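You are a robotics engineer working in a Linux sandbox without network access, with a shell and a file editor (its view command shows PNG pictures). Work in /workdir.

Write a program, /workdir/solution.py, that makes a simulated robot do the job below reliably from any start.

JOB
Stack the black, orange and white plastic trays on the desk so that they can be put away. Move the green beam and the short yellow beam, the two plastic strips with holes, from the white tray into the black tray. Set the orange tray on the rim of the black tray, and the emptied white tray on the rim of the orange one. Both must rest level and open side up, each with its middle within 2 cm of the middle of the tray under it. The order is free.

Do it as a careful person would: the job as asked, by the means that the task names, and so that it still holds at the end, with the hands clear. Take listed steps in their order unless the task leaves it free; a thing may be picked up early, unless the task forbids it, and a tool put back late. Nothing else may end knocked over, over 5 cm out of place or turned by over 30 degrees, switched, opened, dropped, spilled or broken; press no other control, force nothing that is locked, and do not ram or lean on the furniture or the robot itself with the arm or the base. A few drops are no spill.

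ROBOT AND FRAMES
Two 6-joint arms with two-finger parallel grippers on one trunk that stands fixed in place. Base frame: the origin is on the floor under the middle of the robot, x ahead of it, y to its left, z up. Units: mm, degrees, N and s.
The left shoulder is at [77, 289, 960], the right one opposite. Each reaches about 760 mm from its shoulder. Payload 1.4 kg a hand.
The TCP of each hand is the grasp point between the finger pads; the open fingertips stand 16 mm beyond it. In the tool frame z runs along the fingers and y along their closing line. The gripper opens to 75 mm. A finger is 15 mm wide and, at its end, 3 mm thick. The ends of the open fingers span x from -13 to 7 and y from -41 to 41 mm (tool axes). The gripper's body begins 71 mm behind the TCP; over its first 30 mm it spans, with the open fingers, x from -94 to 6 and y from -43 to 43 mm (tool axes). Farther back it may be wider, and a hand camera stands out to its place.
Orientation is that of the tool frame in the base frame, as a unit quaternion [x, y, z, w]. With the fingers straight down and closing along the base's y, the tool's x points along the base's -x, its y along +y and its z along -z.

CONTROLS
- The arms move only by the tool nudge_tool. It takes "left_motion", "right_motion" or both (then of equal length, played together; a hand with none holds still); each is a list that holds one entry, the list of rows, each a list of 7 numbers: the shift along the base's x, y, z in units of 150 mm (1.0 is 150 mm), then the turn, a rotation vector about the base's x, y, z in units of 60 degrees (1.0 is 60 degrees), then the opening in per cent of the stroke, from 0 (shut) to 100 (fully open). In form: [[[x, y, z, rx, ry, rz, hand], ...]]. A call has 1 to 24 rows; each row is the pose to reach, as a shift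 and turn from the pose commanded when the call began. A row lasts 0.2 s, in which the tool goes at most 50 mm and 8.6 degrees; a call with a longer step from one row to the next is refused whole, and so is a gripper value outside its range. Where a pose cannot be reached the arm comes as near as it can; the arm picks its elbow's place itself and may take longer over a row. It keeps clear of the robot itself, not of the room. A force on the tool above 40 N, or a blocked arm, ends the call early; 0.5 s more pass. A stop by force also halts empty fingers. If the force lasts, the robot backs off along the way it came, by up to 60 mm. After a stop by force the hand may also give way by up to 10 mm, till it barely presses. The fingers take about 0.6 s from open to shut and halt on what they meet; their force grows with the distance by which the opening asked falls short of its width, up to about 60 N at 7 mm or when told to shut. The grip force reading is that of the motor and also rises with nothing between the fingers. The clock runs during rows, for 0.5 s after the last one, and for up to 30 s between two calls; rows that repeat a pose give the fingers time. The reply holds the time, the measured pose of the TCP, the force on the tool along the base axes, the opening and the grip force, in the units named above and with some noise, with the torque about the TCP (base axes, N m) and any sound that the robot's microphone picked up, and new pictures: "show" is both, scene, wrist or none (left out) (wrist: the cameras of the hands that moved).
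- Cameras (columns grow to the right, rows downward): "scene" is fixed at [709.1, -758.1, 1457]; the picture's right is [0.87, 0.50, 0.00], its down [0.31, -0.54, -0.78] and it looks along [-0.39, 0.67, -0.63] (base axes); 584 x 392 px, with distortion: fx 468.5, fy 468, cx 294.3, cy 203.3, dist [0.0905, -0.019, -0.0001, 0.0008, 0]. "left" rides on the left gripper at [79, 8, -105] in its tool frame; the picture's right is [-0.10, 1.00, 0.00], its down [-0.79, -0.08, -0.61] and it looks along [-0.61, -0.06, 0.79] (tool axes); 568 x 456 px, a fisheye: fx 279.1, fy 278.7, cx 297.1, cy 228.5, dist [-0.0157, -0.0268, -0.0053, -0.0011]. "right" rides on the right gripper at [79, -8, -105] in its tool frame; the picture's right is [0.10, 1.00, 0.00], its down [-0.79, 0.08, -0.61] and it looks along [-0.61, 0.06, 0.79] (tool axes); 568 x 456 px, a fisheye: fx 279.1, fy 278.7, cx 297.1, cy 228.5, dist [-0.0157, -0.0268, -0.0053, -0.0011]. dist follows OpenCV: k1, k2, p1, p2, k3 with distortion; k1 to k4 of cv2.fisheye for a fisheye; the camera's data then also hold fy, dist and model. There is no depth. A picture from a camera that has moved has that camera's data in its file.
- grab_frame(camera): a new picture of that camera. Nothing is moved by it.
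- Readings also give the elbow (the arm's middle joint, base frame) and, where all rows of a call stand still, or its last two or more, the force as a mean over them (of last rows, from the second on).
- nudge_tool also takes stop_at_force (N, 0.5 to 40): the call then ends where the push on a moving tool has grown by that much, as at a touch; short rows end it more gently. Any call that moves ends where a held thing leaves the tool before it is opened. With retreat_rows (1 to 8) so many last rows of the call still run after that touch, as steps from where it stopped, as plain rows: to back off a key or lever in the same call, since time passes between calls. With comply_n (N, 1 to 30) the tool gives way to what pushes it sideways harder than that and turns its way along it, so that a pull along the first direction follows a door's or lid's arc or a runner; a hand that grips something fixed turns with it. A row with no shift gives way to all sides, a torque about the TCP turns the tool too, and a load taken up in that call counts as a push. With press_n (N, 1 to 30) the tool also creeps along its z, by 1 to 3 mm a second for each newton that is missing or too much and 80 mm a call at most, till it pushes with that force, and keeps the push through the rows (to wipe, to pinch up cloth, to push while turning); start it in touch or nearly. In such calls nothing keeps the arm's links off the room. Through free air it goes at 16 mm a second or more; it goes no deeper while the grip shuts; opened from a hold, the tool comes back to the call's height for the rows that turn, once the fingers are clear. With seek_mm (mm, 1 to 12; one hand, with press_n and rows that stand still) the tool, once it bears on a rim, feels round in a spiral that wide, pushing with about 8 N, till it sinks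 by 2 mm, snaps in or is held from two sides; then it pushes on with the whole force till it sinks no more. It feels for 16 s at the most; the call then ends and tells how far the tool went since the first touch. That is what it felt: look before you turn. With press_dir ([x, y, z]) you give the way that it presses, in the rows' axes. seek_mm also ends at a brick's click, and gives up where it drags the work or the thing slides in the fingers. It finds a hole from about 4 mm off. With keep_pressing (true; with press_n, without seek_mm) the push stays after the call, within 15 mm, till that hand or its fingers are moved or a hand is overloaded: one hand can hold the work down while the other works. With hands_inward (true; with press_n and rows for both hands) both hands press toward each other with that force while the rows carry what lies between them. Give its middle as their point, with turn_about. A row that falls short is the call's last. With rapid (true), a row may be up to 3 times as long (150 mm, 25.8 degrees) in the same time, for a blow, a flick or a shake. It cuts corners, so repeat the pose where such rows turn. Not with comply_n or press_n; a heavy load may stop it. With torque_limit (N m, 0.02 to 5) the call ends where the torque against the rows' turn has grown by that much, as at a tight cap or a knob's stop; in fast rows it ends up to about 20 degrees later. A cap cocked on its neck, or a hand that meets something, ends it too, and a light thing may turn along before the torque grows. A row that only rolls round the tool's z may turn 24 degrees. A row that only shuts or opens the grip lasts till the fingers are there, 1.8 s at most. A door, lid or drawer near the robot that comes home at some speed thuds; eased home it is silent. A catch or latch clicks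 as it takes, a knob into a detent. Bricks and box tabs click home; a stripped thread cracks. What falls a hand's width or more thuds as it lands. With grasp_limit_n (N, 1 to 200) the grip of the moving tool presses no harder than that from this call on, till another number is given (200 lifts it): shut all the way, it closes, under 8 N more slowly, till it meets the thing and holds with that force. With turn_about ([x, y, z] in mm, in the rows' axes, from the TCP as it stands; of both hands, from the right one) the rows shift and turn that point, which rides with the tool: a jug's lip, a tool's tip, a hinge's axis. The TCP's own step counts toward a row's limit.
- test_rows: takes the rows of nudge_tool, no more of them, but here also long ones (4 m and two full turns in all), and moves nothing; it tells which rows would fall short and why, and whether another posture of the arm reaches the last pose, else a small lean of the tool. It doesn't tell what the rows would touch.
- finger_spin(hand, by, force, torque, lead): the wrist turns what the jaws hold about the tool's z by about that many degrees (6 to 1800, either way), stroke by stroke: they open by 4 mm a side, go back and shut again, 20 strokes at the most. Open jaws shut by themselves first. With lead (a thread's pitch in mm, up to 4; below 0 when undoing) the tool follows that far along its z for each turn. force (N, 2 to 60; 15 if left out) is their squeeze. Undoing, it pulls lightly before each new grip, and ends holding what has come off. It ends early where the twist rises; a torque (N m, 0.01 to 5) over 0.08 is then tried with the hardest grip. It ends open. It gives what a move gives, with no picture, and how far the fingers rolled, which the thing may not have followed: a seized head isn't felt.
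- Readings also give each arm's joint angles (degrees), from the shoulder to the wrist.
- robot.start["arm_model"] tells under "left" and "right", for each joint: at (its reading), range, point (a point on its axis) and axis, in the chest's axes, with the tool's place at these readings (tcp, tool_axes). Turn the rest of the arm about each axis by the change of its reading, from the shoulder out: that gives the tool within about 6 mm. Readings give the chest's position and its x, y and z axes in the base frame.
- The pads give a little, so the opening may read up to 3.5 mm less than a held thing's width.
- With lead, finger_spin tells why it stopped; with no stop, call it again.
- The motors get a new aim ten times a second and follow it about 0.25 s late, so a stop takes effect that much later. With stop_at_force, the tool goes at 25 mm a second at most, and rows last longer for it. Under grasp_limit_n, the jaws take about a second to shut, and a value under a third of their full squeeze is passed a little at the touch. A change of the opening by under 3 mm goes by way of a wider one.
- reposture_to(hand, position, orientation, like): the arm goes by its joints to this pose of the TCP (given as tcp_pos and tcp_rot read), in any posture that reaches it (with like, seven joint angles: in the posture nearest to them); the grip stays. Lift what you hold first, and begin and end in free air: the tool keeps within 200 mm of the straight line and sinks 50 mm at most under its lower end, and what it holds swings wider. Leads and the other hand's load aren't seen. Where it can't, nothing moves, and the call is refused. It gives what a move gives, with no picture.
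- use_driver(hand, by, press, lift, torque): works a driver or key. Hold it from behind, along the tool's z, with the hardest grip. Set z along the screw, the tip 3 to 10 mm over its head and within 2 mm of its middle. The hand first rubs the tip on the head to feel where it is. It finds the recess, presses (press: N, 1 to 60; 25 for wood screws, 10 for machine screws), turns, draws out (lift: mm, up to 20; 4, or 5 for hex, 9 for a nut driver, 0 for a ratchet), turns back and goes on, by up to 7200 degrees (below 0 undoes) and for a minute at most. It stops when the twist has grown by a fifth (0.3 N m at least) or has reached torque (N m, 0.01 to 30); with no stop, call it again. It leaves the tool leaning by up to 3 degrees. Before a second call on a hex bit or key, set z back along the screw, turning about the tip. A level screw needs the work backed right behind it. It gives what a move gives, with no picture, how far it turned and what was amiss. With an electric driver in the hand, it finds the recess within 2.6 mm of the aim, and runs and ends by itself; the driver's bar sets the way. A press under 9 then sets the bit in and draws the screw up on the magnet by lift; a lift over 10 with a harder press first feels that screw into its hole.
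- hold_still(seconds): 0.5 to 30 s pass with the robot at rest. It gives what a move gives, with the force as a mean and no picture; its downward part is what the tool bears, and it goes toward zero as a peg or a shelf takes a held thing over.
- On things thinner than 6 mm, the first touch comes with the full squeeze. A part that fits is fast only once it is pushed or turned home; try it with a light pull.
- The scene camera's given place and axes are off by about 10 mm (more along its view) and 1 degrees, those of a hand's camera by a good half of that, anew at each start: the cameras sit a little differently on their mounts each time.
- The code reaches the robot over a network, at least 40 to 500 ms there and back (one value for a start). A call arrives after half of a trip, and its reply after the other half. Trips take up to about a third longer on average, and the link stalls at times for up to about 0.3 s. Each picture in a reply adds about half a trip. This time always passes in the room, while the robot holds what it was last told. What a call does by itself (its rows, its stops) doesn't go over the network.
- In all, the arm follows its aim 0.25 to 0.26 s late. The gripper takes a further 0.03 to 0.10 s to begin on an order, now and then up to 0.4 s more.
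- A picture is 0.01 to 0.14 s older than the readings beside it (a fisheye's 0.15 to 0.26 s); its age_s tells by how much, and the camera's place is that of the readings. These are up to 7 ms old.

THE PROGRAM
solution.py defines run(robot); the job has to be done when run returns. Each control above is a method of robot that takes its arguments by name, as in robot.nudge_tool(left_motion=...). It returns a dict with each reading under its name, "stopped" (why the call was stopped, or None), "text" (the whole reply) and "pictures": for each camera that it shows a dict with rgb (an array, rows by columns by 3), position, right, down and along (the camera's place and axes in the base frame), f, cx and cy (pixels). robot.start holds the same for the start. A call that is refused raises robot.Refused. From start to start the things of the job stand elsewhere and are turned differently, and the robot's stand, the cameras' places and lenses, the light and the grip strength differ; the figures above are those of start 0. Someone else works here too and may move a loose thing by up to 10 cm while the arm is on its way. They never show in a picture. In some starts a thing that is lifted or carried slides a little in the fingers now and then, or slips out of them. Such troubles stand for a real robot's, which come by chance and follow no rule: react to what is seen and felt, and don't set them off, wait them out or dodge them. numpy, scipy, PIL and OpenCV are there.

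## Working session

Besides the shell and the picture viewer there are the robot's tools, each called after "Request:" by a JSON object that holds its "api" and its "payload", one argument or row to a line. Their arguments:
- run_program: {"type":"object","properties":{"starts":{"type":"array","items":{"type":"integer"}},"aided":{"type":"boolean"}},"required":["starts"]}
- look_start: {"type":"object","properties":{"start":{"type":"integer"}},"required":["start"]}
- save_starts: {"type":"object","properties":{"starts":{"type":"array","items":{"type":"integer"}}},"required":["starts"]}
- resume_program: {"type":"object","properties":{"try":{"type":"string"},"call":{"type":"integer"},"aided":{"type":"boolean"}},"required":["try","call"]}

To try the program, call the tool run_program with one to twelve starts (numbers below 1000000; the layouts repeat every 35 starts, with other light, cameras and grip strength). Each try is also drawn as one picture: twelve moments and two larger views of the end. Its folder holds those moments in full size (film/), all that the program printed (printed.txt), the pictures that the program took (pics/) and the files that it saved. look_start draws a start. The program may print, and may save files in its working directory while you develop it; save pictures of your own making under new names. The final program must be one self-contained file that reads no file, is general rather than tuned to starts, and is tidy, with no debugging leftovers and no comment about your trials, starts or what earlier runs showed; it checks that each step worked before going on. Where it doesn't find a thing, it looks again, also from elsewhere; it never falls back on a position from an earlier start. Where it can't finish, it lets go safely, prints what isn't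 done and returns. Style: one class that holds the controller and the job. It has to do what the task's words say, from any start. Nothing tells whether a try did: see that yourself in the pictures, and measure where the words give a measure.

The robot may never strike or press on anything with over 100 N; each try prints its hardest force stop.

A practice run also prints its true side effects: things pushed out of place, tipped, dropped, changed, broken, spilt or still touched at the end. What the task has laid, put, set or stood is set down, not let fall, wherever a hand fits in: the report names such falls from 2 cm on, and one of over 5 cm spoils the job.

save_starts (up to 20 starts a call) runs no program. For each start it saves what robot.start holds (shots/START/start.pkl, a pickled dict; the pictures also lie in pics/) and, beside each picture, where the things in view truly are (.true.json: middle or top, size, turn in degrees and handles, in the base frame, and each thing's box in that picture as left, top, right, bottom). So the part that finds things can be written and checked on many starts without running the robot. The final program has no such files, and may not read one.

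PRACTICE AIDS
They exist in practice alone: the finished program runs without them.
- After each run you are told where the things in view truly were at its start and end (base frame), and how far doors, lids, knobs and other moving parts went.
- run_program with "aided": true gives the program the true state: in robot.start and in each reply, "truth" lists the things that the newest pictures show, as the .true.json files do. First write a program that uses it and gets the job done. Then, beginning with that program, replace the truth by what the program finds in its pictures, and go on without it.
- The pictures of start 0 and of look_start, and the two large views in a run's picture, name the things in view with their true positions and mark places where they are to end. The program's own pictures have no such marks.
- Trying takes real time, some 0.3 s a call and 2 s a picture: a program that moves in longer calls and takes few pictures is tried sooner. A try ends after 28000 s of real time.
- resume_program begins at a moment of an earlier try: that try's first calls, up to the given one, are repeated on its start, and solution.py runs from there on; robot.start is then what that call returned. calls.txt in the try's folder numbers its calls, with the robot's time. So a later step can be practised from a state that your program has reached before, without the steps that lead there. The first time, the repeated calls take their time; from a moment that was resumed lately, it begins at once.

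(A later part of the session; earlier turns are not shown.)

View /workdir/dev/m1.png

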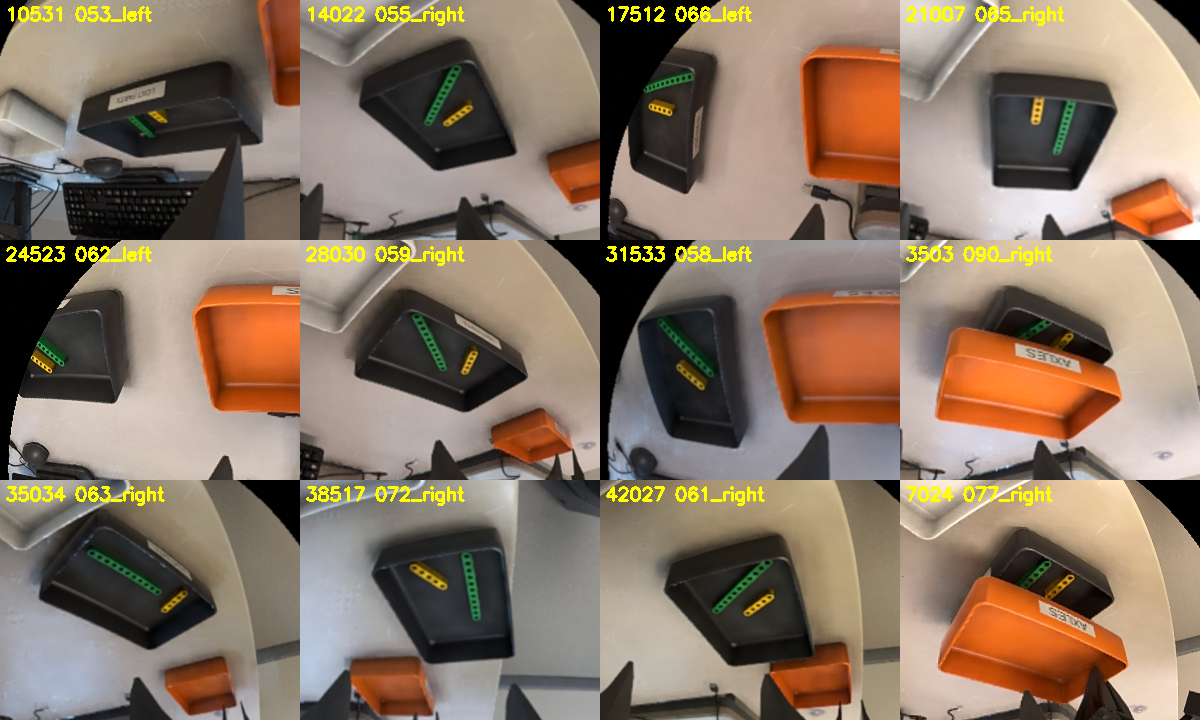

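View /workdir/dev/m2.png

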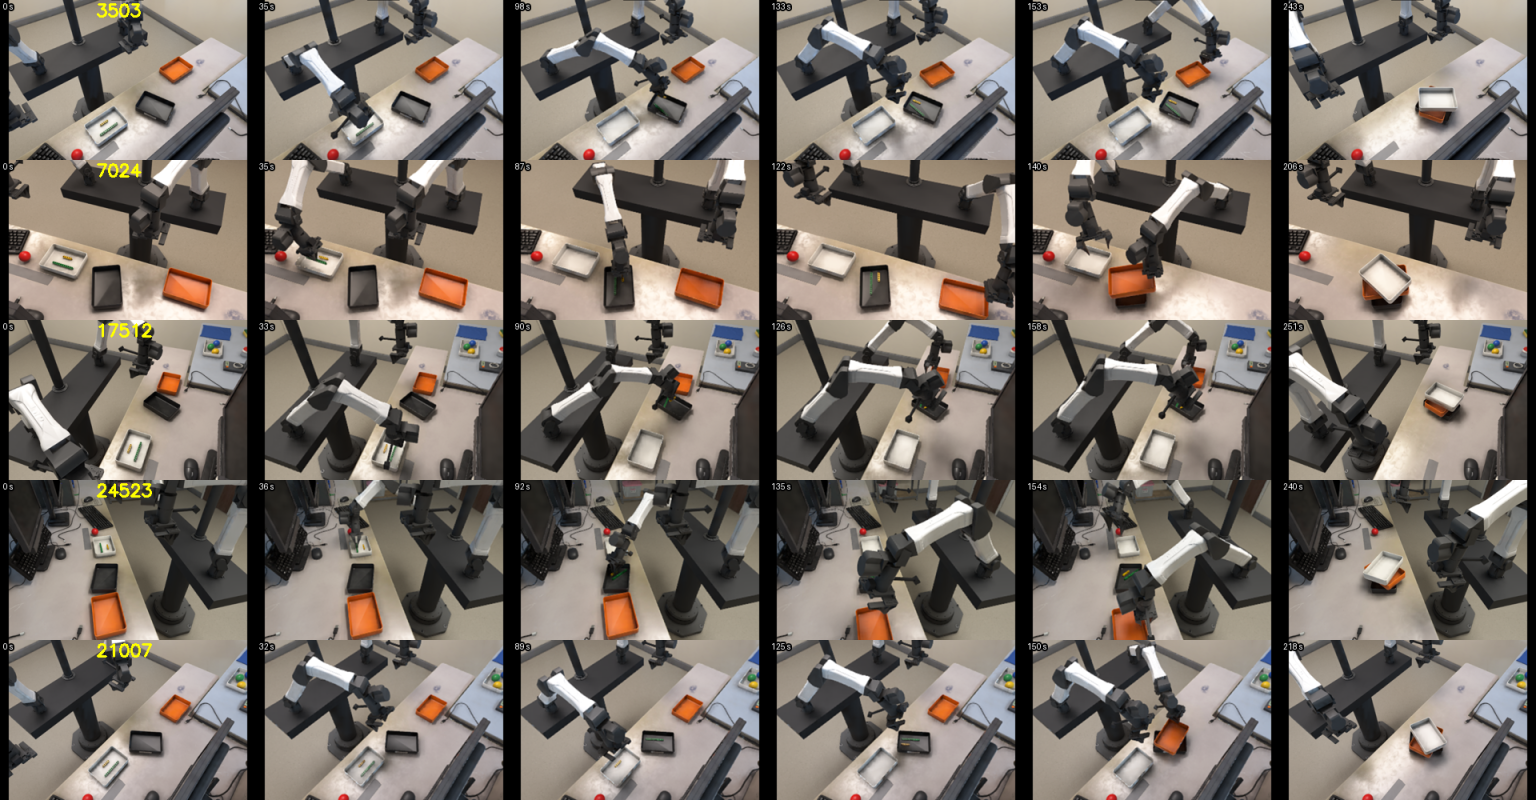

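```bash
cd /workdir && md5sum solution.py && python3 -m py_compile solution.py && wc -l solution.py && grep -nE "open\(|pickle|truth|imwrite|\.save\(|np\.load|^class |^def " solution.py
```

```text
bc7180b2bbb662d8523dfc3788b02088  solution.py
1468 solution.py
47:def name_of(colour):
53:def turn(vector):
59:def turn_of(rotation):
64:def pose(position, rotation=np.eye(3)):
71:def level_pose(position, yaw):
75:def place(frame, points):
80:def into(frame, points):
85:def moved(frame, step):
90:def step_between(start, end):
96:def yaw_of(frame):
100:def yaw_near(frame, other):
105:def tilt_of(frame):
109:def norm(vector):
113:def unit(vector):
117:def grid(*axes):
123:def tray_outline(count):
136:def tray_shell(count=48):
142:def hand_parts(opening):
151:def make_view(picture):
188:def project(view, points):
202:def rays(view, pixels):
212:def sample(image, pixels, outside=0.0):
222:def cover(view, points, margin):
233:def blobs(view, colour):
244:def at_height(view, sights, height):
250:def mount_error(looks):
277:def tray_edges(view, colour, frames, count, reach):
306:def tray_score(view, colour, frames, count, reach):
316:def colour_share(view, colour, frames):
326:def refine_trays(view, colour, frames, anchors, stiffness, reaches):
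348:def doubt(frame, shift, height, tilt, yaw, pivot=None, swing=0.0, slide=np.zeros(3)):
358:def fit_tray(view, colour, seeds, anchor, covariance):
381:def level_seeds(spots):
386:def leaning_seeds(tray):
392:def seen_from_above(view, frames):
397:def fit_tray_near(view, colour, guess, covariance):
406:def make_arm(start, hand):
424:def joints_for(arm, tools):
442:def arm_chain(arm, joints):
453:def arm_balls(arm, tools):
462:def pointing(heading, lean, side=0.0):
469:def pointing_angles(tool):
474:def raised(frame, height):
478:def lack(value, wanted, scale):
483:def outside_tray(local):
489:def on_desk(point):
493:def is_slide(change):
498:def gap_to_walls(tray, points):
505:def screened(tray, eyes, points):
513:def beam_axis(colour):
518:def hand_probes(opening):
528:def cheapest(random, cost, low, high, count=4000):
543:class TrayStacker:
1467:def run(robot):
```

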